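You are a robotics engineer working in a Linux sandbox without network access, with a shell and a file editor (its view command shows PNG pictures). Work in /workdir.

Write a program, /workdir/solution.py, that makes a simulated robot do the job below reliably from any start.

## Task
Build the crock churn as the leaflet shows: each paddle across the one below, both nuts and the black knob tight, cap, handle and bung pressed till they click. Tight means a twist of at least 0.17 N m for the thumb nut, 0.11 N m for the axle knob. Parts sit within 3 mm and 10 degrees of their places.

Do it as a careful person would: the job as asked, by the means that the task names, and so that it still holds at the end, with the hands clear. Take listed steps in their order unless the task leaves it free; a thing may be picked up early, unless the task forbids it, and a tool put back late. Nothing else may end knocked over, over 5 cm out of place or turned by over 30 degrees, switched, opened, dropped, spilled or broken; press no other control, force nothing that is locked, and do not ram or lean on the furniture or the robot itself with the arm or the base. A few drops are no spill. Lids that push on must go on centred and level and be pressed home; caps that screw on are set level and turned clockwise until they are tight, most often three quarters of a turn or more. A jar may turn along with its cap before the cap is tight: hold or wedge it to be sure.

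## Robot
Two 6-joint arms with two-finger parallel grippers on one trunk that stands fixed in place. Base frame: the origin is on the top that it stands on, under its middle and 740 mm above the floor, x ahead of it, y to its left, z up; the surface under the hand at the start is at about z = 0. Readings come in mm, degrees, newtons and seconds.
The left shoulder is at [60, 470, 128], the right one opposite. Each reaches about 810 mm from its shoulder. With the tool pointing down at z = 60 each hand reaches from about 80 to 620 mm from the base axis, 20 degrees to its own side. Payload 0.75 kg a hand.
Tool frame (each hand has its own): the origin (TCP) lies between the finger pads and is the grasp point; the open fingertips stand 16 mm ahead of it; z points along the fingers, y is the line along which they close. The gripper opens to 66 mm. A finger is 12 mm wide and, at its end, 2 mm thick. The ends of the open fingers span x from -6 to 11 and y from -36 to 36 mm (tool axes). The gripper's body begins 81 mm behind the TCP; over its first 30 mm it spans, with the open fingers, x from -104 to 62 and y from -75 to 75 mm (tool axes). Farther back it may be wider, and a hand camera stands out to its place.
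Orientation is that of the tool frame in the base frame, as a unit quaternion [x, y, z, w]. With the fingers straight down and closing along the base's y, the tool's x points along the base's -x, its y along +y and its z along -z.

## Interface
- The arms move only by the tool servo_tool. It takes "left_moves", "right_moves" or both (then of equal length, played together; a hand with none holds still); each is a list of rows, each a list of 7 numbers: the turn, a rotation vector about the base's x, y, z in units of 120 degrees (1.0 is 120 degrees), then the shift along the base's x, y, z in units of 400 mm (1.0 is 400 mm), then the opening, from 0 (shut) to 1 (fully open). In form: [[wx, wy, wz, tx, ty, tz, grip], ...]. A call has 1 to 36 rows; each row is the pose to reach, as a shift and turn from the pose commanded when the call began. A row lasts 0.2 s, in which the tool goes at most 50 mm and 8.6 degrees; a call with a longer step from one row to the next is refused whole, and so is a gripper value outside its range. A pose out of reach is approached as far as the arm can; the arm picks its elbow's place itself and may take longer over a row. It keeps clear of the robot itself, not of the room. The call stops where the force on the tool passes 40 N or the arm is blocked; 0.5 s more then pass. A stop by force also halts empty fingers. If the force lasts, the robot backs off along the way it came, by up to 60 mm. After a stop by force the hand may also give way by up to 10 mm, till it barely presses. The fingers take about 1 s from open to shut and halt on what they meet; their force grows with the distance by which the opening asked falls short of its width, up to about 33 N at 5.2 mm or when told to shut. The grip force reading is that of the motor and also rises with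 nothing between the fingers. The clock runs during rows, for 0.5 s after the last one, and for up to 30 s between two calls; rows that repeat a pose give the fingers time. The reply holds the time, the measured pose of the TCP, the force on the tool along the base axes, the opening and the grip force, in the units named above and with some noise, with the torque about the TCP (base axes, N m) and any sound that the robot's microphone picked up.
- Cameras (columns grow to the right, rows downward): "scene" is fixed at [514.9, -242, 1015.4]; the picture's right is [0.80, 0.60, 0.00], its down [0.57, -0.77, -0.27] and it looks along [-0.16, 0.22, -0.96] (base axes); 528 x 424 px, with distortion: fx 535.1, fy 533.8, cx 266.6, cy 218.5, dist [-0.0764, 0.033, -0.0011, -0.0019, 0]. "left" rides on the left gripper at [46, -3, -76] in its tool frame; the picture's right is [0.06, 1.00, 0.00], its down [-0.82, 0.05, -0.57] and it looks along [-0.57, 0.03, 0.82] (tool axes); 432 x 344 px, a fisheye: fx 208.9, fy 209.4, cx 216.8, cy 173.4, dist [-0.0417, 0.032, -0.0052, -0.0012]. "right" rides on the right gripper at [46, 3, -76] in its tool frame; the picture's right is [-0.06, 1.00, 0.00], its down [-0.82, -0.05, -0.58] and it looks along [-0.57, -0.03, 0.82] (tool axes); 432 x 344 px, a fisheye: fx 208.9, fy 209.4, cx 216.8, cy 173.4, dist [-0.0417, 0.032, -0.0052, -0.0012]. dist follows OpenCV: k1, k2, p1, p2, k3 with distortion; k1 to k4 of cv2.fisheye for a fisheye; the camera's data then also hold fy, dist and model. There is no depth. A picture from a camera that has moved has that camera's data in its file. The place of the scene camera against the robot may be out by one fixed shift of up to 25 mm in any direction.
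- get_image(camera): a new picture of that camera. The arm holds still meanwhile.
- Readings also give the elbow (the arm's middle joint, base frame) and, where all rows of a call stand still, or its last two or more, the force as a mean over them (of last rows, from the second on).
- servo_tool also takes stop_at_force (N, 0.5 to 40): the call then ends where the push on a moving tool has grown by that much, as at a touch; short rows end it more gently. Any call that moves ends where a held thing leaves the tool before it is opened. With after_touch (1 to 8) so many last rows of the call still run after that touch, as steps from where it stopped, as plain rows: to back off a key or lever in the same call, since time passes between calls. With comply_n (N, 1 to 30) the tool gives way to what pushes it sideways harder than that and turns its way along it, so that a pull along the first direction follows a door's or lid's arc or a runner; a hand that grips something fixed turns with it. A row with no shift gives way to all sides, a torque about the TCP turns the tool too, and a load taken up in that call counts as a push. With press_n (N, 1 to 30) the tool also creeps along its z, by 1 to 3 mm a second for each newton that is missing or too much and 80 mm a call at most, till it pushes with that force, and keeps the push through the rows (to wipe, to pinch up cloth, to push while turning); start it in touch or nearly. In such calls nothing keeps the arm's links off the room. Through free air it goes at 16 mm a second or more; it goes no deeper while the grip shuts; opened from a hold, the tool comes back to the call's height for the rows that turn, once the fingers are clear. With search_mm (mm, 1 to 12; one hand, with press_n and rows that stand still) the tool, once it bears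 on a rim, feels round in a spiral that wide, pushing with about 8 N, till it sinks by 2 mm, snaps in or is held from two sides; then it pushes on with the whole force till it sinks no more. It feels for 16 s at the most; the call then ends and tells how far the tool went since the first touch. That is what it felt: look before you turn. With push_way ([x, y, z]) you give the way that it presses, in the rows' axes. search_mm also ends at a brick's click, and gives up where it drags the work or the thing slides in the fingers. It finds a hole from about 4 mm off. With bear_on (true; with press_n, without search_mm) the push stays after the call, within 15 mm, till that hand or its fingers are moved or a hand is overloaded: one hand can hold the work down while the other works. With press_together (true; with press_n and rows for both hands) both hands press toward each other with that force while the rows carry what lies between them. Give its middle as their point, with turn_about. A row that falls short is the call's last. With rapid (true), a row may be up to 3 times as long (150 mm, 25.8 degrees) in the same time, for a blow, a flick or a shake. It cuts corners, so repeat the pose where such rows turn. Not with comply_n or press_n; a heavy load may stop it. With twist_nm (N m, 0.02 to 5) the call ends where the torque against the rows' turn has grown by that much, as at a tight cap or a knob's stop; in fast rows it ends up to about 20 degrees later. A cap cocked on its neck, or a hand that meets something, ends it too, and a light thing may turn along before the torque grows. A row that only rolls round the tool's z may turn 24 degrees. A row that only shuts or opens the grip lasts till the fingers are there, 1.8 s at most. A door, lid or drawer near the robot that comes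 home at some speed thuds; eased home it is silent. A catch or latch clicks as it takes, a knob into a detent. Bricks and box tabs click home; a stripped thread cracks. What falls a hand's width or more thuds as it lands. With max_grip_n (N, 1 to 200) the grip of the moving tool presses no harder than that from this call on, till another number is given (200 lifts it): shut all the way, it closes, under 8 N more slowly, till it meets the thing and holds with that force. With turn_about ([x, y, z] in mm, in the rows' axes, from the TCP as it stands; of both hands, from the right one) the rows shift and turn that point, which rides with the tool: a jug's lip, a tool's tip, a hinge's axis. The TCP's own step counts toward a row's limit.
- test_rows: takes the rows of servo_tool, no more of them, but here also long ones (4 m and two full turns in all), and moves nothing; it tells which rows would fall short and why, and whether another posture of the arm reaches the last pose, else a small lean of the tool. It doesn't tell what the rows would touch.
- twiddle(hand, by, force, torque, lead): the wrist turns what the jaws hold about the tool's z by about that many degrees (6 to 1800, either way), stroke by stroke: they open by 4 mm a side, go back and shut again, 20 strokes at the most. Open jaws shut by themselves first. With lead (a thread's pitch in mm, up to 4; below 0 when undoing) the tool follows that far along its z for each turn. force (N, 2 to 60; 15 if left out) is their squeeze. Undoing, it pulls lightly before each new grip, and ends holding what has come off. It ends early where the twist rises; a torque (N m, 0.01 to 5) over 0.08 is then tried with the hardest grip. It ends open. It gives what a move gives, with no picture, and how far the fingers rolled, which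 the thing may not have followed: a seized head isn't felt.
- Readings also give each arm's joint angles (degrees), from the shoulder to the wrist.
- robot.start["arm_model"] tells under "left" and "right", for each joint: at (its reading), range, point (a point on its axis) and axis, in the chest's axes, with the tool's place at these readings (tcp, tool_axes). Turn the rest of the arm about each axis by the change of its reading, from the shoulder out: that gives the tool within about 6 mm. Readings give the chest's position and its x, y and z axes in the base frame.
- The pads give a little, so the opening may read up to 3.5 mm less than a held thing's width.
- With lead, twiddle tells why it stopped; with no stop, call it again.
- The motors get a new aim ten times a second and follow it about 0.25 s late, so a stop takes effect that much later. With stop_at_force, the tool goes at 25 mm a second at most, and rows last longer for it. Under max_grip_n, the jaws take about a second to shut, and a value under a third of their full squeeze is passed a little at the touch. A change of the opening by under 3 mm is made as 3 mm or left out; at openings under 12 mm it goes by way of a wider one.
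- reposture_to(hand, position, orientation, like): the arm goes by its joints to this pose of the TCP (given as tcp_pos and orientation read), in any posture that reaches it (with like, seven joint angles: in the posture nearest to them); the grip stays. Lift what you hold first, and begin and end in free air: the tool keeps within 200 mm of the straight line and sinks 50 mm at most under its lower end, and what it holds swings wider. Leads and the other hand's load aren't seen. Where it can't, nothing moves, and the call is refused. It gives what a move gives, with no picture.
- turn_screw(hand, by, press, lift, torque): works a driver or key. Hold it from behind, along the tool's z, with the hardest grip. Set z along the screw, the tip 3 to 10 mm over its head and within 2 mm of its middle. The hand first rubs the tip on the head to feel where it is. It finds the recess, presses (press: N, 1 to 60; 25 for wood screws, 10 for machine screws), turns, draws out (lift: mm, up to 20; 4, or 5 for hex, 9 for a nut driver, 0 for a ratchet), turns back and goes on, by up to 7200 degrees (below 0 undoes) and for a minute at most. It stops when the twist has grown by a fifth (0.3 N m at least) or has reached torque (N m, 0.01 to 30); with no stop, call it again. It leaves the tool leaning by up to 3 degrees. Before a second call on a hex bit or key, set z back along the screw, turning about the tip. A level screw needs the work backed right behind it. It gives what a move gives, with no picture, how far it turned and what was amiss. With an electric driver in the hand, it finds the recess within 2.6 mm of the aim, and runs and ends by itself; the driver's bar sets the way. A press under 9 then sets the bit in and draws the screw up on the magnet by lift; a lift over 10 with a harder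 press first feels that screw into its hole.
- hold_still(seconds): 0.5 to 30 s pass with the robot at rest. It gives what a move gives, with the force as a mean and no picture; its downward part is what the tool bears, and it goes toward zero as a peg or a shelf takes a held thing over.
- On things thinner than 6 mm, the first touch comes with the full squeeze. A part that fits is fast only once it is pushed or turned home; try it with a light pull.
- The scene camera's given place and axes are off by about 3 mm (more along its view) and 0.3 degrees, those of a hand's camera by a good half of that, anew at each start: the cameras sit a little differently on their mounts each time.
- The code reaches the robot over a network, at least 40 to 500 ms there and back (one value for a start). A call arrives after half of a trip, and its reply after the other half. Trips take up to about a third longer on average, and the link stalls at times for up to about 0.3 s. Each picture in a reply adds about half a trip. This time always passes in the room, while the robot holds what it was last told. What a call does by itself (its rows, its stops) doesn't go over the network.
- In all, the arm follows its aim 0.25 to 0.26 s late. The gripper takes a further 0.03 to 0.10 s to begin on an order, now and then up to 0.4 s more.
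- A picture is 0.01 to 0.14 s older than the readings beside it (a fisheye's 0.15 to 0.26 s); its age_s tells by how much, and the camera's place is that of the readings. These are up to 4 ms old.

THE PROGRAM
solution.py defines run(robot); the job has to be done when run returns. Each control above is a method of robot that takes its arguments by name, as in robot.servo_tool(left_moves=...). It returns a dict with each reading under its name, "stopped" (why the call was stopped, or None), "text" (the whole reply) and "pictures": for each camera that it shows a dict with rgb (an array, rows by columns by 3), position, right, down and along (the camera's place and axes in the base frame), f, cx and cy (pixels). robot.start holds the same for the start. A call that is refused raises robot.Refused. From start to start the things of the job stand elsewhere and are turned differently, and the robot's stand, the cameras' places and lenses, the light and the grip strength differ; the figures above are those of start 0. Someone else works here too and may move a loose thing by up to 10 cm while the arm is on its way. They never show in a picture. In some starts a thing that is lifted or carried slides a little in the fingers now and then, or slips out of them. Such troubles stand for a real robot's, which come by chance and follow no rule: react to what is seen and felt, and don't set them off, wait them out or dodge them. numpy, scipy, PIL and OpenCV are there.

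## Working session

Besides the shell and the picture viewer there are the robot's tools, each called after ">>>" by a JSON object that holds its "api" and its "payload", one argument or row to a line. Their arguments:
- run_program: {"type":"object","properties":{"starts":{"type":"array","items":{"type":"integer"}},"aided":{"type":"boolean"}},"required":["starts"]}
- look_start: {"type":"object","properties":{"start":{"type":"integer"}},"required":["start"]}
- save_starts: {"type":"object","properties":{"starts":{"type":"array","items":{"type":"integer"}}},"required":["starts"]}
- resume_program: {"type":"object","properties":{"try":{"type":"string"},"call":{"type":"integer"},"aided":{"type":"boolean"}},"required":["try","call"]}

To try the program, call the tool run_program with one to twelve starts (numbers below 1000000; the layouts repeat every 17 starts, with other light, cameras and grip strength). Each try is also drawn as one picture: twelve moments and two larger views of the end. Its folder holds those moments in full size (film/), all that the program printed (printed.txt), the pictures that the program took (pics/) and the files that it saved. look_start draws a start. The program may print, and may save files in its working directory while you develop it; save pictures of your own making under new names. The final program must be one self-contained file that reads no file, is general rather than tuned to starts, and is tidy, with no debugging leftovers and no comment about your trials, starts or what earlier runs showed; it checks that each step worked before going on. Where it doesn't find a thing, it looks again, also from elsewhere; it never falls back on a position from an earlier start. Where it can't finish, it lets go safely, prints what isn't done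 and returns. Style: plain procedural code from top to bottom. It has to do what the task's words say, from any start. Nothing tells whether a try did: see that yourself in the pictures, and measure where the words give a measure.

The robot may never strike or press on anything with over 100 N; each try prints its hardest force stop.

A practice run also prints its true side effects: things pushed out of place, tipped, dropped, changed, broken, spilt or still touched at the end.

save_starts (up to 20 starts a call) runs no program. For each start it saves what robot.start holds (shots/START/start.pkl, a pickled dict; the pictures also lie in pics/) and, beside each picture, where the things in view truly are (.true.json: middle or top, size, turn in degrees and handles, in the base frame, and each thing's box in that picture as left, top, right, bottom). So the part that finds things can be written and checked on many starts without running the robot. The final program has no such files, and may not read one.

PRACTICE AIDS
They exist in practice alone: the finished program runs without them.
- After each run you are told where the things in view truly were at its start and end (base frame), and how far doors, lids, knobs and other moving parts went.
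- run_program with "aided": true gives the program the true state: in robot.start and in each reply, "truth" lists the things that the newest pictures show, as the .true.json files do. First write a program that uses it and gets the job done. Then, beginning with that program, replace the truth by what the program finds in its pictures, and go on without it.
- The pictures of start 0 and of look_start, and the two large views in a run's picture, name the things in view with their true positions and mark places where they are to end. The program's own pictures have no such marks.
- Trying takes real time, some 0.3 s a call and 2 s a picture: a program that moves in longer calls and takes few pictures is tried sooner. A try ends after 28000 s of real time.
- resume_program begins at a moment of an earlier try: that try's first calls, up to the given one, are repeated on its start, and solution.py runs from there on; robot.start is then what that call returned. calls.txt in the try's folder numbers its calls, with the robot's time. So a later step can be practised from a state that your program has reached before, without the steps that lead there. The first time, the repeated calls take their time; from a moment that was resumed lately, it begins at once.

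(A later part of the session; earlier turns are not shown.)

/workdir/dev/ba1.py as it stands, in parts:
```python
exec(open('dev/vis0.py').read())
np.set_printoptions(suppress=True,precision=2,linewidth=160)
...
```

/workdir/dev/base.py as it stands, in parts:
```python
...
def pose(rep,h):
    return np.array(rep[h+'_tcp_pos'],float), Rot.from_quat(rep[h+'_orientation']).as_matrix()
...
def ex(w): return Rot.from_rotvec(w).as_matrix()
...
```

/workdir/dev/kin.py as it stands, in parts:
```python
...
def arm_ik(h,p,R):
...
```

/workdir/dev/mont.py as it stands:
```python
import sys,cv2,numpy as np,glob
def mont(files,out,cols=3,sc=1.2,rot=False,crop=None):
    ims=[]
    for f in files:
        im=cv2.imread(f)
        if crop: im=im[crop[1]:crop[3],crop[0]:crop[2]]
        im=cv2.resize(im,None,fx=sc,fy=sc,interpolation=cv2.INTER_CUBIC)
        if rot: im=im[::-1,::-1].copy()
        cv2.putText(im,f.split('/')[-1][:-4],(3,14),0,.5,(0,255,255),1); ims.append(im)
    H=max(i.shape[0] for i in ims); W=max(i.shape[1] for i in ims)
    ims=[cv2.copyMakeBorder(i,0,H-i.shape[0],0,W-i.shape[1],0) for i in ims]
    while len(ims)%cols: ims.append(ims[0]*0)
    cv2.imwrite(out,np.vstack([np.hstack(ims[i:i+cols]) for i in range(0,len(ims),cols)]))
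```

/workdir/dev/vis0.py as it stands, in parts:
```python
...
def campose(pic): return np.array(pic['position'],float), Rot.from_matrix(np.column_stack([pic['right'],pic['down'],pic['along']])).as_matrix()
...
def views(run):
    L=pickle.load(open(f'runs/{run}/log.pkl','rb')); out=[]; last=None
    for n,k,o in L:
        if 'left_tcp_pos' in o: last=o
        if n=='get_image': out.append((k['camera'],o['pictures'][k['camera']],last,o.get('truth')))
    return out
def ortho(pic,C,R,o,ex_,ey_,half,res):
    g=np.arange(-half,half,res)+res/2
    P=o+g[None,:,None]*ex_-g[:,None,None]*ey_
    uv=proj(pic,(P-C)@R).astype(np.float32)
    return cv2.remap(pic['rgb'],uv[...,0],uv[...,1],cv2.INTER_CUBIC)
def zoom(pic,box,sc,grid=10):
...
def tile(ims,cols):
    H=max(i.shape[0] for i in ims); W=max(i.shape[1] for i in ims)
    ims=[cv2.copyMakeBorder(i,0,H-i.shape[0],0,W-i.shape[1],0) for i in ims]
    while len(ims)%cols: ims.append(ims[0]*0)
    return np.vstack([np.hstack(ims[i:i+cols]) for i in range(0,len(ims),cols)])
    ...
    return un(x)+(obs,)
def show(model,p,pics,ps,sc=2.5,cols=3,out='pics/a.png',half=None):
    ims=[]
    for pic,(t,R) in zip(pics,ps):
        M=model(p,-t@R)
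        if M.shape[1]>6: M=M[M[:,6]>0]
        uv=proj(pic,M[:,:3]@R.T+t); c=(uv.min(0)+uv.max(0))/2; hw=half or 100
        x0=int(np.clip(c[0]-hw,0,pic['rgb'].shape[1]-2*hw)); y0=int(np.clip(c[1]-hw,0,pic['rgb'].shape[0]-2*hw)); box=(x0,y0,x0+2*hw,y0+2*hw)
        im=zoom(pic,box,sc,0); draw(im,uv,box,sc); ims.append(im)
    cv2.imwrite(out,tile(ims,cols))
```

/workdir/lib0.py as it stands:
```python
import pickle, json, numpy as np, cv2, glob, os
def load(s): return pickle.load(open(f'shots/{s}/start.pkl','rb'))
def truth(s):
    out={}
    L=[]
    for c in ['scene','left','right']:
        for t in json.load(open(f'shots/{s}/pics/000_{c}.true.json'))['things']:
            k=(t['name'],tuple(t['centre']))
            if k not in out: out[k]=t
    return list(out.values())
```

>>> {"api": "run_program", "payload": {
  "starts": [1,4,10]
}}

```text
start 1: the program ran to its end; ended at 189 s after 228 calls; force stops 0; side effects: none; picture: runs/005_start1/film.png
truly, at the start (base frame, mm): churn crock middle [322.0, -60.0, 62.0], turned 135.0 degrees; dasher shaft middle [184.0, 7.0, 64.0], turned 135.0 degrees; churn paddle middle [598.0, -216.0, 17.0], turned 135.0 degrees; churn paddle middle [509.0, -127.0, 17.0], turned 135.0 degrees; churn paddle middle [641.0, -172.0, 17.0], turned 135.0 degrees; churn paddle middle [553.0, -83.0, 17.0], turned 135.0 degrees; gear plate middle [470.0, -251.0, 42.0], turned 135.0 degrees; brass pinion middle [269.0, 92.0, 16.0], turned 135.0 degrees; crank wheel middle [110.0, 110.0, 21.0], turned 135.0 degrees; thumb nut middle [318.0, 141.0, 16.0], turned 135.0 degrees; thumb nut middle [274.0, 185.0, 16.0], turned 135.0 degrees; shaft cap middle [225.0, 136.0, 17.0], turned 135.0 degrees; axle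 knob middle [230.0, 230.0, 16.0], turned 135.0 degrees; crank handle middle [187.0, 272.0, 35.0], turned 135.0 degrees; cork bung middle [159.0, 202.0, 21.0], turned 135.0 degrees; crock churn leaflet middle [162.0, -227.0, 133.0], turned 136.0 degrees
truly, at the end (base frame, mm): churn crock middle [322.0, -60.0, 62.0], turned 135.0 degrees; dasher shaft middle [184.0, 7.0, 64.0], turned 135.0 degrees; churn paddle middle [598.0, -216.0, 17.0], turned 135.0 degrees; churn paddle middle [509.0, -127.0, 17.0], turned 135.0 degrees; churn paddle middle [641.0, -172.0, 17.0], turned 135.0 degrees; churn paddle middle [553.0, -83.0, 17.0], turned 135.0 degrees; gear plate middle [470.0, -251.0, 42.0], turned 135.0 degrees; brass pinion middle [269.0, 92.0, 16.0], turned 135.0 degrees; crank wheel middle [110.0, 110.0, 21.0], turned 135.0 degrees; thumb nut middle [318.0, 141.0, 16.0], turned 135.0 degrees; thumb nut middle [274.0, 185.0, 16.0], turned 135.0 degrees; shaft cap middle [225.0, 136.0, 17.0], turned 135.0 degrees; axle knob middle [230.0, 230.0, 16.0], turned 135.0 degrees; crank handle middle [187.0, 272.0, 35.0], turned 135.0 degrees; cork bung middle [159.0, 202.0, 21.0], turned 135.0 degrees; crock churn board middle [350.0, -32.0, 13.0], turned 135.0 degrees
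goto left [201.8 201.6 250. ] err [ 3.4 -1.5  0.6] [-0.1  0.7  0.6] None F [3.5, -7.1, 4.9] q [61.2, -9.7, 0.0, 96.5, 0.7, 93.5, -0.3]
goto right [322. -60. 180.] err [ 1.2 -5.4 -1.5] [-0.2  0.9 -0.7] None F [-6.7, -11.2, -3.9] q [56.7, 26.1, 0.0, 62.7, 0.7, 92.0, -0.1]

start 4: the program ran to its end; ended at 212 s after 228 calls; force stops 0; side effects: none; picture: runs/005_start4/film.png
truly, at the start (base frame, mm): churn crock middle [322.0, -60.0, 62.0], turned 135.0 degrees; dasher shaft middle [184.0, 7.0, 64.0], turned 135.0 degrees; churn paddle middle [598.0, -216.0, 17.0], turned 135.0 degrees; churn paddle middle [509.0, -127.0, 17.0], turned 135.0 degrees; churn paddle middle [641.0, -172.0, 17.0], turned 135.0 degrees; churn paddle middle [553.0, -83.0, 17.0], turned 135.0 degrees; gear plate middle [470.0, -251.0, 42.0], turned 135.0 degrees; brass pinion middle [269.0, 92.0, 16.0], turned 135.0 degrees; crank wheel middle [110.0, 110.0, 21.0], turned 135.0 degrees; thumb nut middle [318.0, 141.0, 16.0], turned 135.0 degrees; thumb nut middle [274.0, 185.0, 16.0], turned 135.0 degrees; shaft cap middle [225.0, 136.0, 17.0], turned 135.0 degrees; axle knob middle [230.0, 230.0, 16.0], turned 135.0 degrees; crank handle middle [187.0, 272.0, 35.0], turned 135.0 degrees; cork bung middle [159.0, 202.0, 21.0], turned 135.0 degrees; crock churn leaflet middle [169.0, -238.0, 133.0], turned 131.0 degrees
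truly, at the end (base frame, mm): churn crock middle [322.0, -60.0, 62.0], turned 135.0 degrees; dasher shaft middle [184.0, 7.0, 64.0], turned 135.0 degrees; churn paddle middle [598.0, -216.0, 17.0], turned 135.0 degrees; churn paddle middle [509.0, -127.0, 17.0], turned 135.0 degrees; churn paddle middle [641.0, -172.0, 17.0], turned 135.0 degrees; churn paddle middle [553.0, -83.0, 17.0], turned 135.0 degrees; gear plate middle [470.0, -251.0, 42.0], turned 135.0 degrees; brass pinion middle [269.0, 92.0, 16.0], turned 135.0 degrees; crank wheel middle [110.0, 110.0, 21.0], turned 135.0 degrees; thumb nut middle [318.0, 141.0, 16.0], turned 135.0 degrees; thumb nut middle [274.0, 185.0, 16.0], turned 135.0 degrees; shaft cap middle [225.0, 136.0, 17.0], turned 135.0 degrees; axle knob middle [230.0, 230.0, 16.0], turned 135.0 degrees; crank handle middle [187.0, 272.0, 35.0], turned 135.0 degrees; cork bung middle [159.0, 202.0, 21.0], turned 135.0 degrees; crock churn board middle [350.0, -32.0, 13.0], turned 135.0 degrees
goto left [201.8 201.6 250. ] err [1.2 1.3 3.6] [-0.2  1.   0.6] None F [4.7, -6.3, 3.0] q [61.2, -10.3, 0.0, 96.6, 1.0, 94.1, -0.4]
goto right [322. -60. 180.] err [ 0.3 -5.1 -2.1] [ 0.1  1.2 -0.7] None F [-2.9, -5.0, -1.2] q [56.6, 26.0, 0.0, 62.9, 1.1, 91.8, -0.1]

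start 10: the simulator could not run this start; take another
```

```bash
cd /workdir; cat > /tmp/t.py <<'E'
exec(open('dev/base.py').read()); exec(open('dev/kin.py').read())
import sys
np.set_printoptions(suppress=True,precision=2,linewidth=160)
L=pickle.load(open(f'runs/{sys.argv[1]}/log.pkl','rb'))
h='right'; pc,Rc=pose(L[0][2],h)
i=0
for n,k,o in L[1:]:
    if n=='servo_tool' and h+'_moves' in k:
        r=np.array(k[h+'_moves'][-1]); pc=pc+r[3:6]*400; Rc=ex(np.radians(r[:3]*120))@Rc
    p,R=pose(o,h); i+=1
    q=arm_ik(h,p,R); qc=arm_ik(h,pc,Rc)
    if eval(sys.argv[2]): print(i,n[:4],'p',p,'dq',qc-q,'q',np.array(o[h+'_joint angles'])[[0,1,3,4,5,6]],'F',o[h+'_wrist_force'])
E
python3 /tmp/t.py 005_start1 'i<8 or (i<126 and i%3==0) or (126<=i<190 and i%3==0) or 190<i<202' | cut -c1-165
```

```text
1 serv p [ 314.3 -158.6  249.6] dq [-0.01  0.01  0.   -0.18 -0.16 -0.15] q [50.6  9.5 73.7  0.3 98.  50.1] F [-1.3, 0.2, -1.3]
2 serv p [323.2 -65.4 178.5] dq [ 0.64  0.28 -0.73 -0.64 -0.48 -0.19] q [56.7 26.1 62.7  0.7 92.  -0.1] F [-6.7, -11.2, -3.9]
3 hold p [323.4 -64.8 178.5] dq [ 0.66  0.18 -0.57 -0.74 -0.49 -0.02] q [56.7 26.1 62.5  0.7 92.  -0.2] F [-5.7, -7.5, -2.9]
4 hold p [323.4 -64.5 178.6] dq [ 0.62  0.2  -0.58 -0.68 -0.39  0.04] q [56.7 26.1 62.5  0.7 91.9 -0.3] F [-5.1, -7.0, -3.0]
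5 hold p [323.3 -64.1 178.7] dq [ 0.58  0.14 -0.46 -0.68 -0.45  0.  ] q [56.8 26.2 62.4  0.7 91.9 -0.3] F [-3.9, -6.0, -1.2]
6 serv p [323.5 -63.6 178.7] dq [ 0.57 -0.26  0.18 -0.68 -0.44 -0.01] q [56.8 26.2 62.4  0.7 91.8 -0.3] F [4.1, 4.9, 3.2]
7 serv p [322.7 -64.5 175. ] dq [ 0.53 -0.77  0.31 -0.64 -0.46 -0.04] q [56.8 26.2 63.1  0.7 91.5 -0.3] F [6.2, 9.2, 3.0]
9 serv p [320.8 -67.2 171.6] dq [ 0.55 -1.43  0.7  -0.71 -0.81 -0.02] q [56.8 25.8 64.3  0.7 91.1 -0.3] F [8.0, 12.9, 2.5]
12 serv p [317.9 -71.8 172. ] dq [ 0.53 -1.47  0.81 -0.65 -0.78  0.13] q [56.8 24.6 66.3  0.7 90.4 -0.3] F [7.7, 12.8, 2.0]
15 serv p [314.1 -77.  172.1] dq [ 0.49 -1.36  0.63 -0.65 -0.71  0.1 ] q [56.8 23.  68.7  0.7 89.5 -0.3] F [8.6, 12.4, 2.2]
18 serv p [315.3 -75.  179.8] dq [ 0.52  0.13 -0.23 -0.73 -0.52  0.11] q [56.8 23.  67.3  0.7 90.2 -0.3] F [-5.9, -10.3, -4.0]
21 serv p [317.8 -70.9 179.4] dq [ 0.5   0.2  -0.43 -0.74 -0.65  0.09] q [56.9 24.2 65.5  0.7 91.  -0.3] F [-7.2, -10.2, -4.4]
24 serv p [321.4 -65.2 178.6] dq [ 0.47  0.12 -0.45 -0.68 -0.44  0.15] q [56.9 25.7 63.2  0.7 91.6 -0.3] F [-7.5, -11.2, -4.1]
27 serv p [324.7 -59.7 178.7] dq [ 0.44  0.03 -0.29 -0.68 -0.52  0.11] q [56.9 27.2 60.7  0.7 92.6 -0.3] F [-6.9, -11.1, -4.5]
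30 serv p [327.8 -55.2 178.3] dq [ 0.46  0.18 -0.61 -0.69 -0.34  0.11] q [56.9 28.6 58.6  0.7 93.4 -0.3] F [-6.8, -12.2, -4.4]
33 serv p [331.5 -49.1 178.2] dq [ 0.43 -0.1  -0.16 -0.69 -0.51  0.07] q [56.9 30.5 55.4  0.7 94.7 -0.3] F [-8.0, -12.4, -4.9]
36 serv p [333.9 -45.1 178.7] dq [ 0.43 -0.7   0.95 -0.73 -0.87  0.06] q [56.9 31.6 53.4  0.7 95.4 -0.4] F [1.9, 2.6, 2.4]
39 serv p [331.3 -49.4 169.8] dq [ 0.44 -1.64  0.81 -0.71 -0.71  0.09] q [56.9 31.  56.1  0.7 94.3 -0.4] F [9.4, 14.0, 3.7]
42 serv p [327.4 -55.  169.7] dq [ 0.41 -1.41  0.37 -0.71 -0.5   0.08] q [56.9 29.3 59.   0.7 93.1 -0.4] F [9.2, 14.1, 3.2]
45 serv p [324.3 -59.5 170.2] dq [ 0.4  -1.54  0.64 -0.71 -0.65  0.07] q [56.9 27.8 61.4  0.7 92.1 -0.4] F [9.3, 13.7, 2.7]
48 serv p [320.5 -57.7 171.1] dq [ 0.59 -1.32  0.46 -0.66 -0.58  0.68] q [57.4 27.7 61.5  0.7 92.1 -0.2] F [9.0, 12.4, 2.0]
51 serv p [314.5 -54.7 171.1] dq [ 0.55 -1.22  0.29 -0.74 -0.6   0.63] q [58.2 27.6 61.6  0.7 92.1  0.6] F [4.5, 6.4, 0.8]
54 serv p [309.5 -52.2 171.3] dq [ 0.6  -1.06  0.07 -0.76 -0.53  0.69] q [58.9 27.5 61.6  0.7 92.2  1.3] F [3.4, 4.8, -0.8]
57 serv p [308.4 -50.9 171.9] dq [ 0.17 -0.99  0.08 -0.74 -0.35  0.11] q [59.1 27.5 61.6  0.7 92.1  1.5] F [8.1, 12.3, 2.7]
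60 serv p [311.3 -52.9 171.8] dq [-0.14 -1.11  0.25 -0.69 -0.56 -0.05] q [58.6 27.4 61.7  0.7 92.1  1. ] F [6.4, 13.0, 2.7]
63 serv p [315.2 -55.4 171.6] dq [-0.29 -0.98 -0.   -0.72 -0.29 -0.2 ] q [58.1 27.4 61.8  0.7 92.   0.4] F [6.0, 12.3, 2.1]
66 serv p [321.6 -60.4 171.6] dq [-0.07 -0.92 -0.1  -0.65 -0.42  0.02] q [57.1 27.3 62.   0.7 92.  -0.5] F [3.7, 6.8, 0.2]
69 serv p [325.6 -63.5 172.1] dq [-0.17 -0.89 -0.06 -0.69 -0.6  -0.08] q [56.5 27.2 62.   0.7 92.1 -1.1] F [-0.2, 2.9, -2.0]
72 serv p [331.6 -67.9 172.4] dq [-0.   -0.78 -0.18 -0.67 -0.6   0.09] q [55.7 27.2 61.9  0.7 92.3 -1.9] F [0.4, 2.8, -1.4]
75 serv p [336.6 -70.7 172.8] dq [-0.02 -0.73 -0.18 -0.7  -0.5   0.07] q [55.  27.2 61.9  0.7 92.1 -2.6] F [-2.1, -0.4, -1.9]
78 serv p [336.5 -70.9 173.2] dq [ 0.69 -0.73 -0.1  -0.7  -0.58  0.78] q [55.  27.2 61.9  0.7 92.2 -2.6] F [1.8, 2.1, -0.5]
81 serv p [331.8 -66.9 173.9] dq [ 0.66 -0.83  0.2  -0.67 -0.67  0.75] q [55.7 27.1 61.8  0.7 92.2 -1.9] F [1.2, 0.8, -0.4]
84 serv p [327.5 -64.  174.2] dq [ 0.78 -0.72  0.07 -0.73 -0.5   0.86] q [56.4 27.1 61.8  0.7 92.1 -1.3] F [7.3, 8.5, 2.2]
87 serv p [325.3 -61.6 172. ] dq [ 0.6  -0.76  0.48 -0.63 -0.66  0.7 ] q [56.7 27.1 62.2  0.7 91.5 -0.9] F [5.3, 6.5, 2.5]
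90 serv p [325.4 -61.  167.5] dq [ 0.59 -0.76  0.78 -0.68 -0.79  0.7 ] q [56.7 27.  63.1  0.7 90.4 -0.9] F [5.2, 7.1, 3.2]
93 serv p [325.  -61.6 161. ] dq [ 0.61 -0.68  0.55 -0.73 -0.75  0.73] q [56.7 27.  64.4  0.7 89.2 -0.9] F [4.9, 6.9, 2.8]
96 serv p [324.6 -61.6 156.6] dq [ 0.53 -0.69  0.11 -0.63 -0.35  0.66] q [56.8 27.  65.3  0.7 88.4 -0.9] F [4.3, 6.2, 1.7]
99 serv p [322.7 -64.2 158.4] dq [ 0.54 -0.67 -0.75 -0.71 -0.39  0.56] q [56.8 27.  64.9  0.7 89.7 -0.9] F [-1.3, -3.2, -4.3]
102 serv p [323.  -63.6 165.5] dq [ 0.55 -0.66 -0.55 -0.75 -0.44  0.66] q [56.8 27.  63.7  0.7 90.8 -0.8] F [-1.2, -4.0, -4.4]
105 serv p [323.7 -62.4 173.8] dq [ 0.52 -0.67 -0.09 -0.69 -0.53  0.61] q [56.8 27.  62.1  0.7 92.  -0.8] F [-3.8, -7.2, -4.9]
108 serv p [323.2 -62.6 180.2] dq [ 0.48 -0.54 -0.22 -0.7  -0.53  0.56] q [56.8 27.  60.8  0.7 93.3 -0.7] F [-3.6, -6.8, -4.4]
111 serv p [323.  -62.5 186.4] dq [ 0.46 -0.52 -0.22 -0.7  -0.55  0.52] q [56.9 27.  59.7  0.7 94.4 -0.7] F [-4.7, -7.7, -5.4]
114 serv p [323.3 -62.2 194.1] dq [ 0.46 -0.41 -0.06 -0.69 -0.56  0.51] q [56.9 27.  58.2  0.7 95.7 -0.7] F [-6.4, -9.1, -5.3]
117 serv p [324.2 -60.8 195.3] dq [ 0.43 -0.37  0.48 -0.62 -0.53  0.49] q [56.9 27.  57.9  0.7 95.4 -0.7] F [3.8, 3.7, 3.2]
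120 serv p [324.4 -60.1 190. ] dq [ 0.41 -0.55  0.91 -0.62 -0.78  0.47] q [56.9 27.  58.9  0.7 94.3 -0.7] F [2.9, 4.6, 3.9]
123 serv p [323.8 -60.6 182.5] dq [ 0.43 -0.51  0.56 -0.73 -0.67  0.5 ] q [56.9 27.  60.4  0.7 93.1 -0.7] F [4.8, 5.6, 2.8]
126 serv p [324.7 -61.8 173.8] dq [ 0.84 -0.54 -0.29 -1.33 -0.    0.75] q [56.9 26.9 62.1  0.3 91.6 -0.6] F [6.3, 8.6, 2.0]
129 serv p [324.6 -61.9 174. ] dq [ 0.71 -0.58 -0.15 -1.02 -0.17  0.51] q [58.3 26.9 62.1 -3.  91.7  0.7] F [4.0, 3.7, 0.0]
132 serv p [319.5 -60.4 174.4] dq [-0.   -0.57 -0.1  -0.76 -0.65 -0.03] q [58.6 26.9 62.1 -2.3 92.1  1. ] F [-3.3, -3.2, -2.8]
135 serv p [319.9 -59.8 174.7] dq [-0.07 -0.53 -0.14 -0.6  -0.41  0.03] q [57.4 26.9 62.   0.6 92.  -0.2] F [-0.3, 0.5, -1.2]
138 serv p [319.6 -58.9 175.4] dq [-0.13 -0.58  0.05 -0.65 -0.45 -0.13] q [56.2 26.9 62.   3.7 92.  -1.3] F [-3.1, -3.2, -1.6]
141 serv p [321.4 -60.8 176.2] dq [ 0.41 -0.48  0.   -1.23 -0.58 -0.13] q [55.3 26.9 61.9  5.3 92.2 -1.7] F [-0.7, -1.1, -1.6]
144 serv p [324.2 -61.8 175. ] dq [ 0.75 -0.61  0.02 -1.22 -0.42  0.31] q [56.2 26.9 62.   2.2 91.9 -1. ] F [2.6, 2.0, -0.5]
147 serv p [323.8 -64.6 179.6] dq [ 0.73  0.4  -0.73 -0.83 -0.18  0.37] q [56.6 27.7 59.9  0.9 94.8 -0.5] F [-7.5, -12.3, -3.2]
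150 serv p [324.1 -63.2 178.6] dq [ 0.72  0.41 -0.95 -0.97  0.36  0.26] q [56.6 30.4 55.6  1.  99.1 -0.5] F [-5.3, -9.5, -4.3]
153 serv p [325.4 -61.1 170.2] dq [ 0.73 -1.18  0.05 -1.01 -0.2   0.27] q [56.6 29.2 59.   1.  94.9 -0.5] F [9.2, 13.2, 2.4]
156 serv p [324.7 -61.3 170.4] dq [ 0.62 -1.11 -0.01 -0.88 -0.29  0.21] q [56.7 26.6 63.3  0.9 90.3 -0.5] F [9.2, 13.8, 2.5]
159 serv p [325.4 -60.9 170.7] dq [ 0.63 -1.42  0.55 -0.8  -0.72  0.26] q [56.7 24.4 66.8  0.8 86.1 -0.5] F [8.9, 13.0, 1.9]
162 serv p [323.  -63.9 176.9] dq [ 0.59  0.26 -0.98 -0.79  0.12  0.21] q [56.7 23.6 67.   0.9 86.8 -0.5] F [-4.3, -9.3, -4.4]
165 serv p [322.9 -63.1 179.4] dq [ 0.6   0.33 -0.64 -0.98 -0.05  0.27] q [56.8 26.  62.6  0.9 91.6 -0.5] F [-7.0, -12.4, -4.9]
168 serv p [323.1 -63.3 179.4] dq [ 0.58  0.19 -0.41 -0.85 -0.33  0.64] q [56.8 26.2 62.2  0.8 92.   2.2] F [-3.7, -6.3, -2.6]
171 serv p [323.5 -61.6 179.4] dq [ 0.55  0.07 -0.21 -0.94 -0.08 -0.04] q [56.8 26.2 62.2  0.9 91.6  3.8] F [-2.7, -2.3, 0.4]
174 serv p [323.  -62.1 179.4] dq [ 0.49  0.17 -0.37 -0.83 -0.1  -0.12] q [56.8 26.2 62.2  0.9 91.8  0.8] F [-1.4, -3.7, 0.2]
177 serv p [322.7 -62.8 178.4] dq [ 0.54 -0.05 -0.21 -0.92 -0.52 -0.2 ] q [56.8 26.4 62.2  0.9 92.  -2.1] F [-3.4, -4.7, -2.1]
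180 serv p [322.6 -61.7 178. ] dq [ 0.51 -0.1  -0.2  -1.05 -0.3  -0.2 ] q [56.8 26.4 62.2  1.  91.7 -5. ] F [1.6, 3.5, 1.6]
183 serv p [322.7 -62.2 178. ] dq [ 0.5   0.04 -0.44 -0.92 -0.14  0.53] q [56.8 26.4 62.2  0.9 91.8 -2.8] F [0.6, 0.3, 1.1]
186 hold p [322.9 -61.3 177.7] dq [ 0.51 -0.11 -0.26 -1.03 -0.1   0.59] q [56.8 26.4 62.3  1.  91.6 -0.9] F [2.7, 4.3, 2.6]
189 serv p [324.9 -68.5 153.9] dq [-0.   -0.8  -0.18 -0.94 -0.31 -0.  ] q [56.2 26.1 67.3  1.  87.7 -1.4] F [7.0, 13.6, 1.7]
191 serv p [323.7 -53.1 181.7] dq [ 0.23  0.34 -0.57 -1.05 -0.48 -0.15] q [57.3 28.6 57.9  1.  94.   0.1] F [-7.4, -12.0, -4.3]
192 serv p [335.5 -47.1 162. ] dq [-0.07  0.43 -0.35 -1.02 -0.29 -0.24] q [56.5 30.9 57.8  1.  91.4 -1. ] F [-3.4, -3.7, 0.7]
193 serv p [335.8 -75.2 180.6] dq [ 0.02 -1.16  0.24 -0.96  0.02 -0.16] q [54.7 25.8 62.6  1.  92.4 -2.8] F [8.7, 13.0, 2.9]
194 serv p [307.5 -48.4 180.6] dq [ 0.32  0.54 -1.07 -0.95  0.06  0.38] q [59.2 27.2 60.4  1.  92.7  1.5] F [-5.3, -8.9, -2.7]
195 serv p [312.4 -62.7 151.4] dq [ 0.13 -0.89 -0.42 -0.97  0.05  0.04] q [57.8 25.7 68.4  1.  87.   0.3] F [7.4, 13.5, 1.0]
196 serv p [306.9 -58.  177.7] dq [ 0.6   0.34 -2.1  -0.98  0.77  0.69] q [58.7 25.6 63.5  1.  91.7  1.1] F [-3.1, -5.9, -3.8]
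197 serv p [324.4 -66.  198.1] dq [ 0.21  0.35 -0.9  -1.03  0.08 -0.19] q [56.4 25.9 59.2  1.  95.2 -0.8] F [-7.5, -11.0, -5.1]
198 serv p [337.6 -54.  184.8] dq [ 0.03  0.55 -1.14 -0.93  0.06 -0.1 ] q [55.9 30.2 54.6  1.  95.6 -1.5] F [-8.7, -12.5, -5.0]
199 serv p [330.5 -64.9 157.1] dq [ 0.44 -1.1   0.22 -0.98 -0.51  0.31] q [55.9 27.4 64.5  1.  89.2 -1.5] F [9.7, 12.3, 2.4]
200 serv p [331.2 -63.3 168.5] dq [ 0.65  0.34 -1.29 -1.03  0.22  0.49] q [55.9 27.3 62.5  1.  90.7 -1.5] F [-5.2, -10.3, -3.7]
201 serv p [321.9 -48.5 194.7] dq [ 0.62  0.69 -1.65 -1.05  0.52  0.61] q [57.7 29.4 54.   1.  96.8  0.2] F [-7.7, -12.7, -3.3]
```

```bash
cd /workdir; cat > /tmp/t.py <<'E'
exec(open('dev/vis0.py').read())
from lib0 import *
V=views('003_start1')
c=np.array([322,-60,0.]); Rb=ex([0,0,np.radians(135)])
pic=V[0][1]; C,R=campose(pic)
im=ortho(pic,C,R,c+Rb@[0,150,265],Rb[:,0],Rb[:,1],400,1)[...,::-1].copy()
for y in range(200,400,20): cv2.line(im,(600,400-(y-150)),(640,400-(y-150)),(0,0,255),1); cv2.putText(im,str(y),(645,404-(y-150)),0,.4,(0,0,255),1)
d=load(15); p=d['pictures']['scene']
im2=zoom(p,(0,0,400,300),2.6,0)
cv2.imwrite('pics/a.png',tile([im[100:620,100:700],im2],2))
E
PYTHONPATH=. python3 /tmp/t.py; python3 -c "
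exec(open('dev/mont.py').read())
mont(sorted(glob.glob('runs/004_start1/film/*'))[2:8],'pics/b.png',3,0.8)"
```

```text
Traceback (most recent call last):
  File "/tmp/t.py", line 1, in <module>
    exec(open('dev/vis0.py').read())
    ~~~~^^^^^^^^^^^^^^^^^^^^^^^^^^^^
  File "<string>", line 1, in <module>
ModuleNotFoundError: No module named 'cv2'
```

View /workdir/pics/a.png

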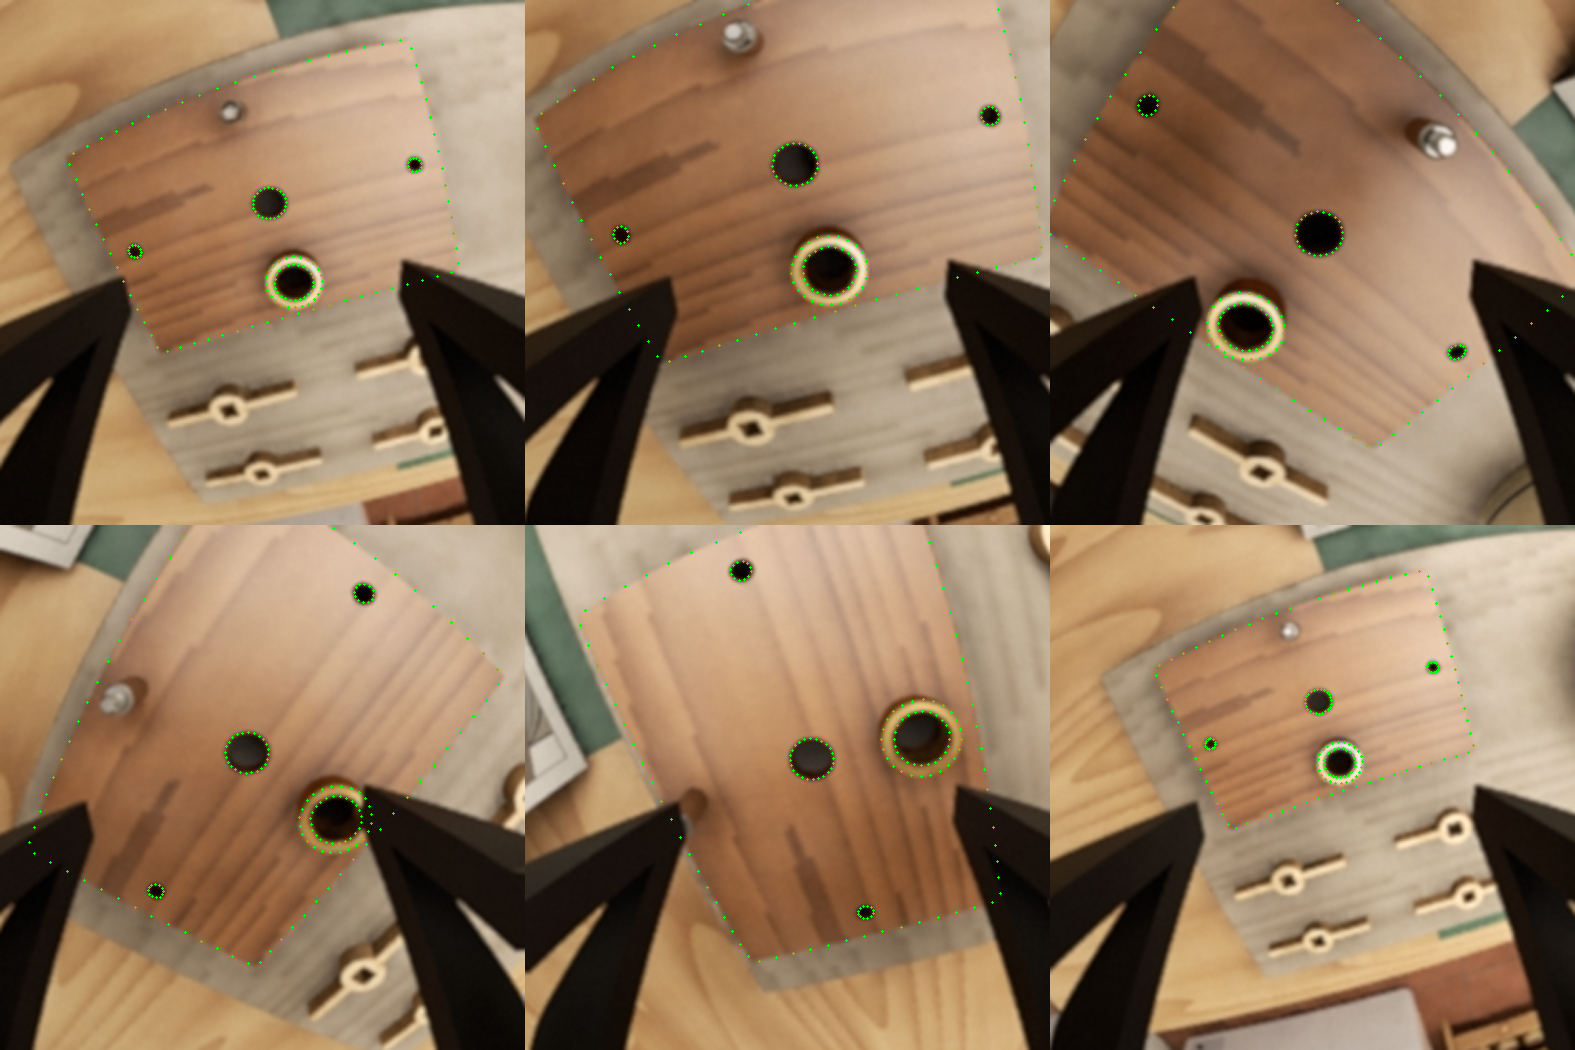

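```bash
cd /workdir; sed -i 's/^from lib0 import \*/exec(open("lib0.py").read())/' /tmp/t.py; python3 /tmp/t.py
```

```text
(no output)
```

View /workdir/pics/a.png

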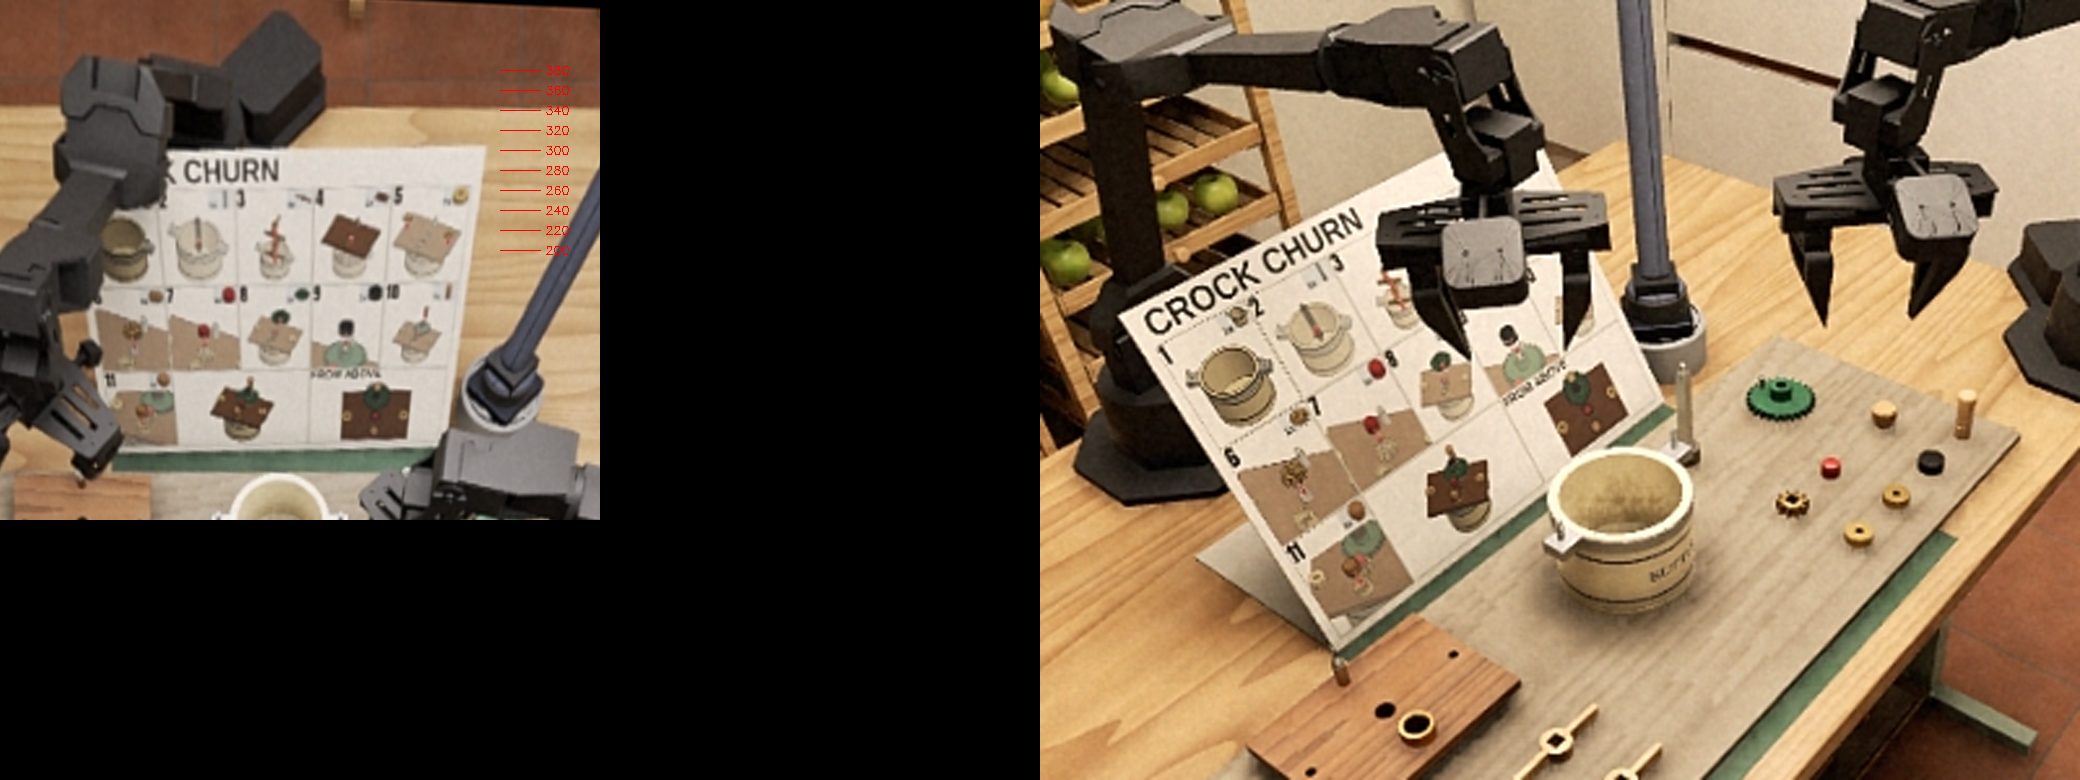

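```bash
cd /workdir; mkdir -p src; cat > src/10_motion.py <<'E'
import numpy as np
import cv2
from scipy.spatial.transform import Rotation
from scipy.optimize import least_squares

HANDS = ('left', 'right')
UP = np.array([0., 0., 1.])
LINK_TO_TOOL = np.array([[0., 0, 1], [0, 1, 0], [-1, 0, 0]])
STICTION = np.radians([.37, .7, .5, .3, .25, .4])      # first guess of each joint's dead band
S = {}                                                  # all that is known about this job


def turn(w):
    return Rotation.from_rotvec(w).as_matrix()


def rotvec(R):
    return Rotation.from_matrix(R).as_rotvec()


def about(axis, a):
    c, s = np.cos(a), np.sin(a)
    i, j = (axis + 1) % 3, (axis + 2) % 3
    R = np.eye(3)
    R[i, i], R[i, j], R[j, i], R[j, j] = c, -s, s, c
    return R


def wrap(a, period=2 * np.pi):
    return (a + period / 2) % period - period / 2


def norm(v):
    return float(np.linalg.norm(v))


def new_arm(start, hand):
    model = start['arm_model'][hand]
    pts = np.array(model['point']) + start['chest position']
    tcp = np.array(model['tcp']) + start['chest position']
    arm = dict(shoulder=pts[1], links=(norm(pts[3] - pts[1]), norm(pts[5] - pts[3]), norm(tcp - pts[5])),
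               grip=1., lag=np.column_stack([np.zeros(6), STICTION]),
               lag_cov=np.array([np.diag([.01, d * .3]) ** 2 for d in STICTION]))
    S[hand] = arm
    arm['q'] = arm['aim'] = joints(hand, *read_pose(start, hand))


def read_pose(reply, hand):
    return np.array(reply[hand + '_tcp_pos'], float), Rotation.from_quat(reply[hand + '_orientation']).as_matrix()


def chain(hand, q):
    """Elbow, wrist, TCP and tool axes for the angles: azimuth, lift, bend, twist, pitch, roll."""
    upper, fore, tool = S[hand]['links']
    R = about(2, q[0]) @ about(1, -q[1])
    elbow = S[hand]['shoulder'] + upper * R[:, 0]
    R = R @ about(1, q[2])
    wrist = elbow + fore * R[:, 0]
    R = R @ about(0, q[3]) @ about(1, q[4]) @ about(0, q[5])
    return elbow, wrist, wrist + tool * R[:, 0], R @ LINK_TO_TOOL


def joints(hand, p, R):
    """Inverse of chain; a place out of reach gives a straight arm."""
    upper, fore, tool = S[hand]['links']
    w = p - tool * R[:, 2] - S[hand]['shoulder']
    d = min(norm(w), upper + fore - 1e-3)
    azimuth = np.arctan2(w[1], w[0])
    lift = np.arctan2(w[2], np.hypot(w[0], w[1])) + np.arccos((upper ** 2 + d ** 2 - fore ** 2) / (2 * upper * d))
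    bend = np.arccos((d ** 2 - upper ** 2 - fore ** 2) / (2 * upper * fore))
    W = (about(2, azimuth) @ about(1, bend - lift)).T @ R @ LINK_TO_TOOL.T
    return np.array([azimuth, lift, bend, np.arctan2(W[1, 0], -W[2, 0]), np.arccos(np.clip(W[0, 0], -1, 1)),
                     np.arctan2(W[0, 1], W[0, 2])])


def note(reply):
    S['reply'] = reply
    for hand in HANDS:
        S[hand]['q'] = joints(hand, *read_pose(reply, hand))
    return reply


def send(hand, aims, grips=None, **options):
    """Play joint aims as rows, in as many calls as they need."""
    arm = S[hand]
    grips = [arm['grip']] * len(aims) if grips is None else grips
    rows, (p0, R0) = [], chain(hand, arm['aim'])[2:]
    for i, (aim, grip) in enumerate(zip(aims, grips)):
        p, R = chain(hand, aim)[2:]
        rows.append([*(rotvec(R @ R0.T) / np.radians(120)).tolist(), *((p - p0) / 400).tolist(), float(grip)])
        if i == len(aims) - 1 or len(rows) == 36 or np.abs(rows[-1][:6]).max() > .85:
            reply = note(S['robot'].servo_tool(**{hand + '_moves': rows}, **options))
            arm['aim'], arm['grip'], rows, p0, R0 = aim, grip, [], p, R
            if reply['stopped']:
                lose_aim(hand)
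                break
    return reply


def lose_aim(hand):
    """After a call that moved the aim by itself, take the aim to be where the arm is."""
    arm = S[hand]
    arm['aim'] = arm['q'] + arm['lag'][:, 0]
    arm['lag_cov'][:, 0, 0] += STICTION ** 2


def learn_lag(hand, way, travel):
    """A moving joint trails its aim by an offset plus a dead band; keep both up to date."""
    arm = S[hand]
    for j in range(6):
        cov = arm['lag_cov'][j]
        cov += np.diag([3e-4 + .01 * travel, 1e-4 + .002 * travel]) ** 2
        if way[j]:
            H = np.array([1., way[j]])
            gain = cov @ H / (H @ cov @ H + 1e-3 ** 2)
            arm['lag'][j] += gain * (arm['aim'][j] - arm['q'][j] - H @ arm['lag'][j])
            cov -= np.outer(gain, H @ cov)
    arm['lag'][:, 1] = np.clip(arm['lag'][:, 1], .3 * STICTION, 2.5 * STICTION)


def follow(hand, path, rest=2, learn=True, **options):
    """Take the joints along a path, leading each by its dead band in the way it is to go."""
    arm = S[hand]
    start = arm['q']
    lead, at, way, aims = arm['aim'] - start, start.copy(), np.zeros(6), []
    for q in path:
        moves = np.abs(q - at) > np.radians([.02, .02, .03, .06, .06, .1])
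        way[moves] = np.sign(q - at)[moves]
        at[moves] = q[moves]
        lead[moves] = (arm['lag'][:, 0] + way * arm['lag'][:, 1])[moves]
        aims.append(at + lead)
    aims = spaced(hand, aims)
    reply = send(hand, aims + aims[-1:] * rest, **options)
    if learn and not reply['stopped']:
        learn_lag(hand, way, np.abs(path[-1] - start)[:5].max())
    return reply


def spaced(hand, aims):
    """Put in more rows where a step would be too long."""
    out, last = [], S[hand]['aim']
    for aim in aims:
        (p0, R0), (p1, R1) = chain(hand, last)[2:], chain(hand, aim)[2:]
        n = int(max(norm(p1 - p0) / 46, np.degrees(norm(rotvec(R1 @ R0.T))) / 8.2)) + 1
        out += [last + (aim - last) * (i + 1) / n for i in range(n)]
        last = aim
    return out


def line(hand, q0, q1, step):
    """Joint path that takes the TCP straight from q0 to q1, easing in and out."""
    (p0, R0), (p1, R1) = chain(hand, q0)[2:], chain(hand, q1)[2:]
    swing = max(abs(q1[5] - q0[5] - q1[0] + q0[0]), norm(rotvec(R1 @ R0.T)))
    n = int(max(norm(p1 - p0) / step, np.degrees(swing) / 7.5)) + 1
    parts = np.ones(n) if n < 3 else np.r_[.5, np.ones(n - 1), .5]
    return [joints(hand, p0 + f * (p1 - p0), chain(hand, q0 + f * (q1 - q0))[3])
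            for f in np.cumsum(parts) / parts.sum()]


def upright(hand, p, roll=0., lean=0.):
    """Tool axes over p: fingers down, camera toward the shoulder, then rolled, then leaning about the jaws' line."""
    d = p - S[hand]['shoulder']
    return about(2, np.arctan2(d[1], d[0]) - roll) @ about(1, np.pi - lean)


E
cat > dev/spy.py <<'E'
import pickle, os, time
LOG=[]
class Spy:
    def __init__(s, r):
        s.r=r; s.start=r.start; s.Refused=r.Refused
        LOG.append(('start',{},r.start))
    def __getattr__(s, n):
        f=getattr(s.r,n)
        def g(**k):
            o=f(**k); LOG.append((n,k,o)); return o
        return g
def dump():
    pickle.dump(LOG,open('log.pkl','wb'))
np.set_printoptions(suppress=True,precision=2,linewidth=200)
E
cat > dev/e4.py <<'E'
c=np.array([322,-60,0.]); Rb=about(2,np.radians(135))
B=lambda x,y,z: c+Rb@np.array([x,y,z])
def go(h,p,R,step=40,**k):
    r=follow(h,line(h,S[h]['q'],joints(h,p,R),step),**k)
    p0,R0=read_pose(r,h)
    print('go',(p0-p)@R,np.degrees(rotvec(R0@R.T))@R,r['stopped'],'F',r[h+'_wrist_force'],'band',np.degrees(S[h]['lag'][:,1]))
    return r
def run(robot):
    print(os.getcwd(),os.listdir('.'),os.path.exists('/workdir/runs'),time.process_time())
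    robot=Spy(robot); S['robot']=robot
    for h in HANDS: new_arm(robot.start,h)
    go('left',B(270,-100,250),upright('left',B(270,-100,250)))
    h='right'; rng=np.random.default_rng(0)
    for i in range(5):
        p=B(0,0,190)+rng.uniform(-25,25,3)*[1,1,.3]; R=upright(h,p,rng.uniform(-.5,.5))
        print('far'); go(h,p,R); go(h,p,R); go(h,p,R)
        print('down')
        for k in range(4):
            p=p+[*rng.uniform(-1,1,2)*(2,1,.5,0)[k],-(20,10,4,10)[k]]; go(h,p,R,step=10)
    for g in (0,.2,.4,.7,1):
        send(h,[S[h]['aim']]*4,[g]*4); print(g,S['reply']['right_finger_gap'],S['reply']['right_grip_force']); robot.get_image(camera=h)
    robot.get_image(camera='scene')
    p=B(-200,-60,200); go(h,p,upright(h,p,0,.3))
    for lean,z in ((35,120),(35,80),(35,50),(30,50),(27,50),(24,50),(22,50)):
        p=B(-305,-146,z); R=upright(h,p,0,np.radians(lean)); print(lean,z,78.7-np.degrees(joints(h,p,R)[1]))
        r=go(h,p,R,step=15); print(r['right_joint angles'],r['right_elbow'])
        r=robot.get_image(camera='scene'); print([t for t in r['truth'] if 'leaf' in t['name']])
    dump()
E
cat src/10_motion.py dev/spy.py dev/e4.py > solution.py
```

```text
(no output)
```

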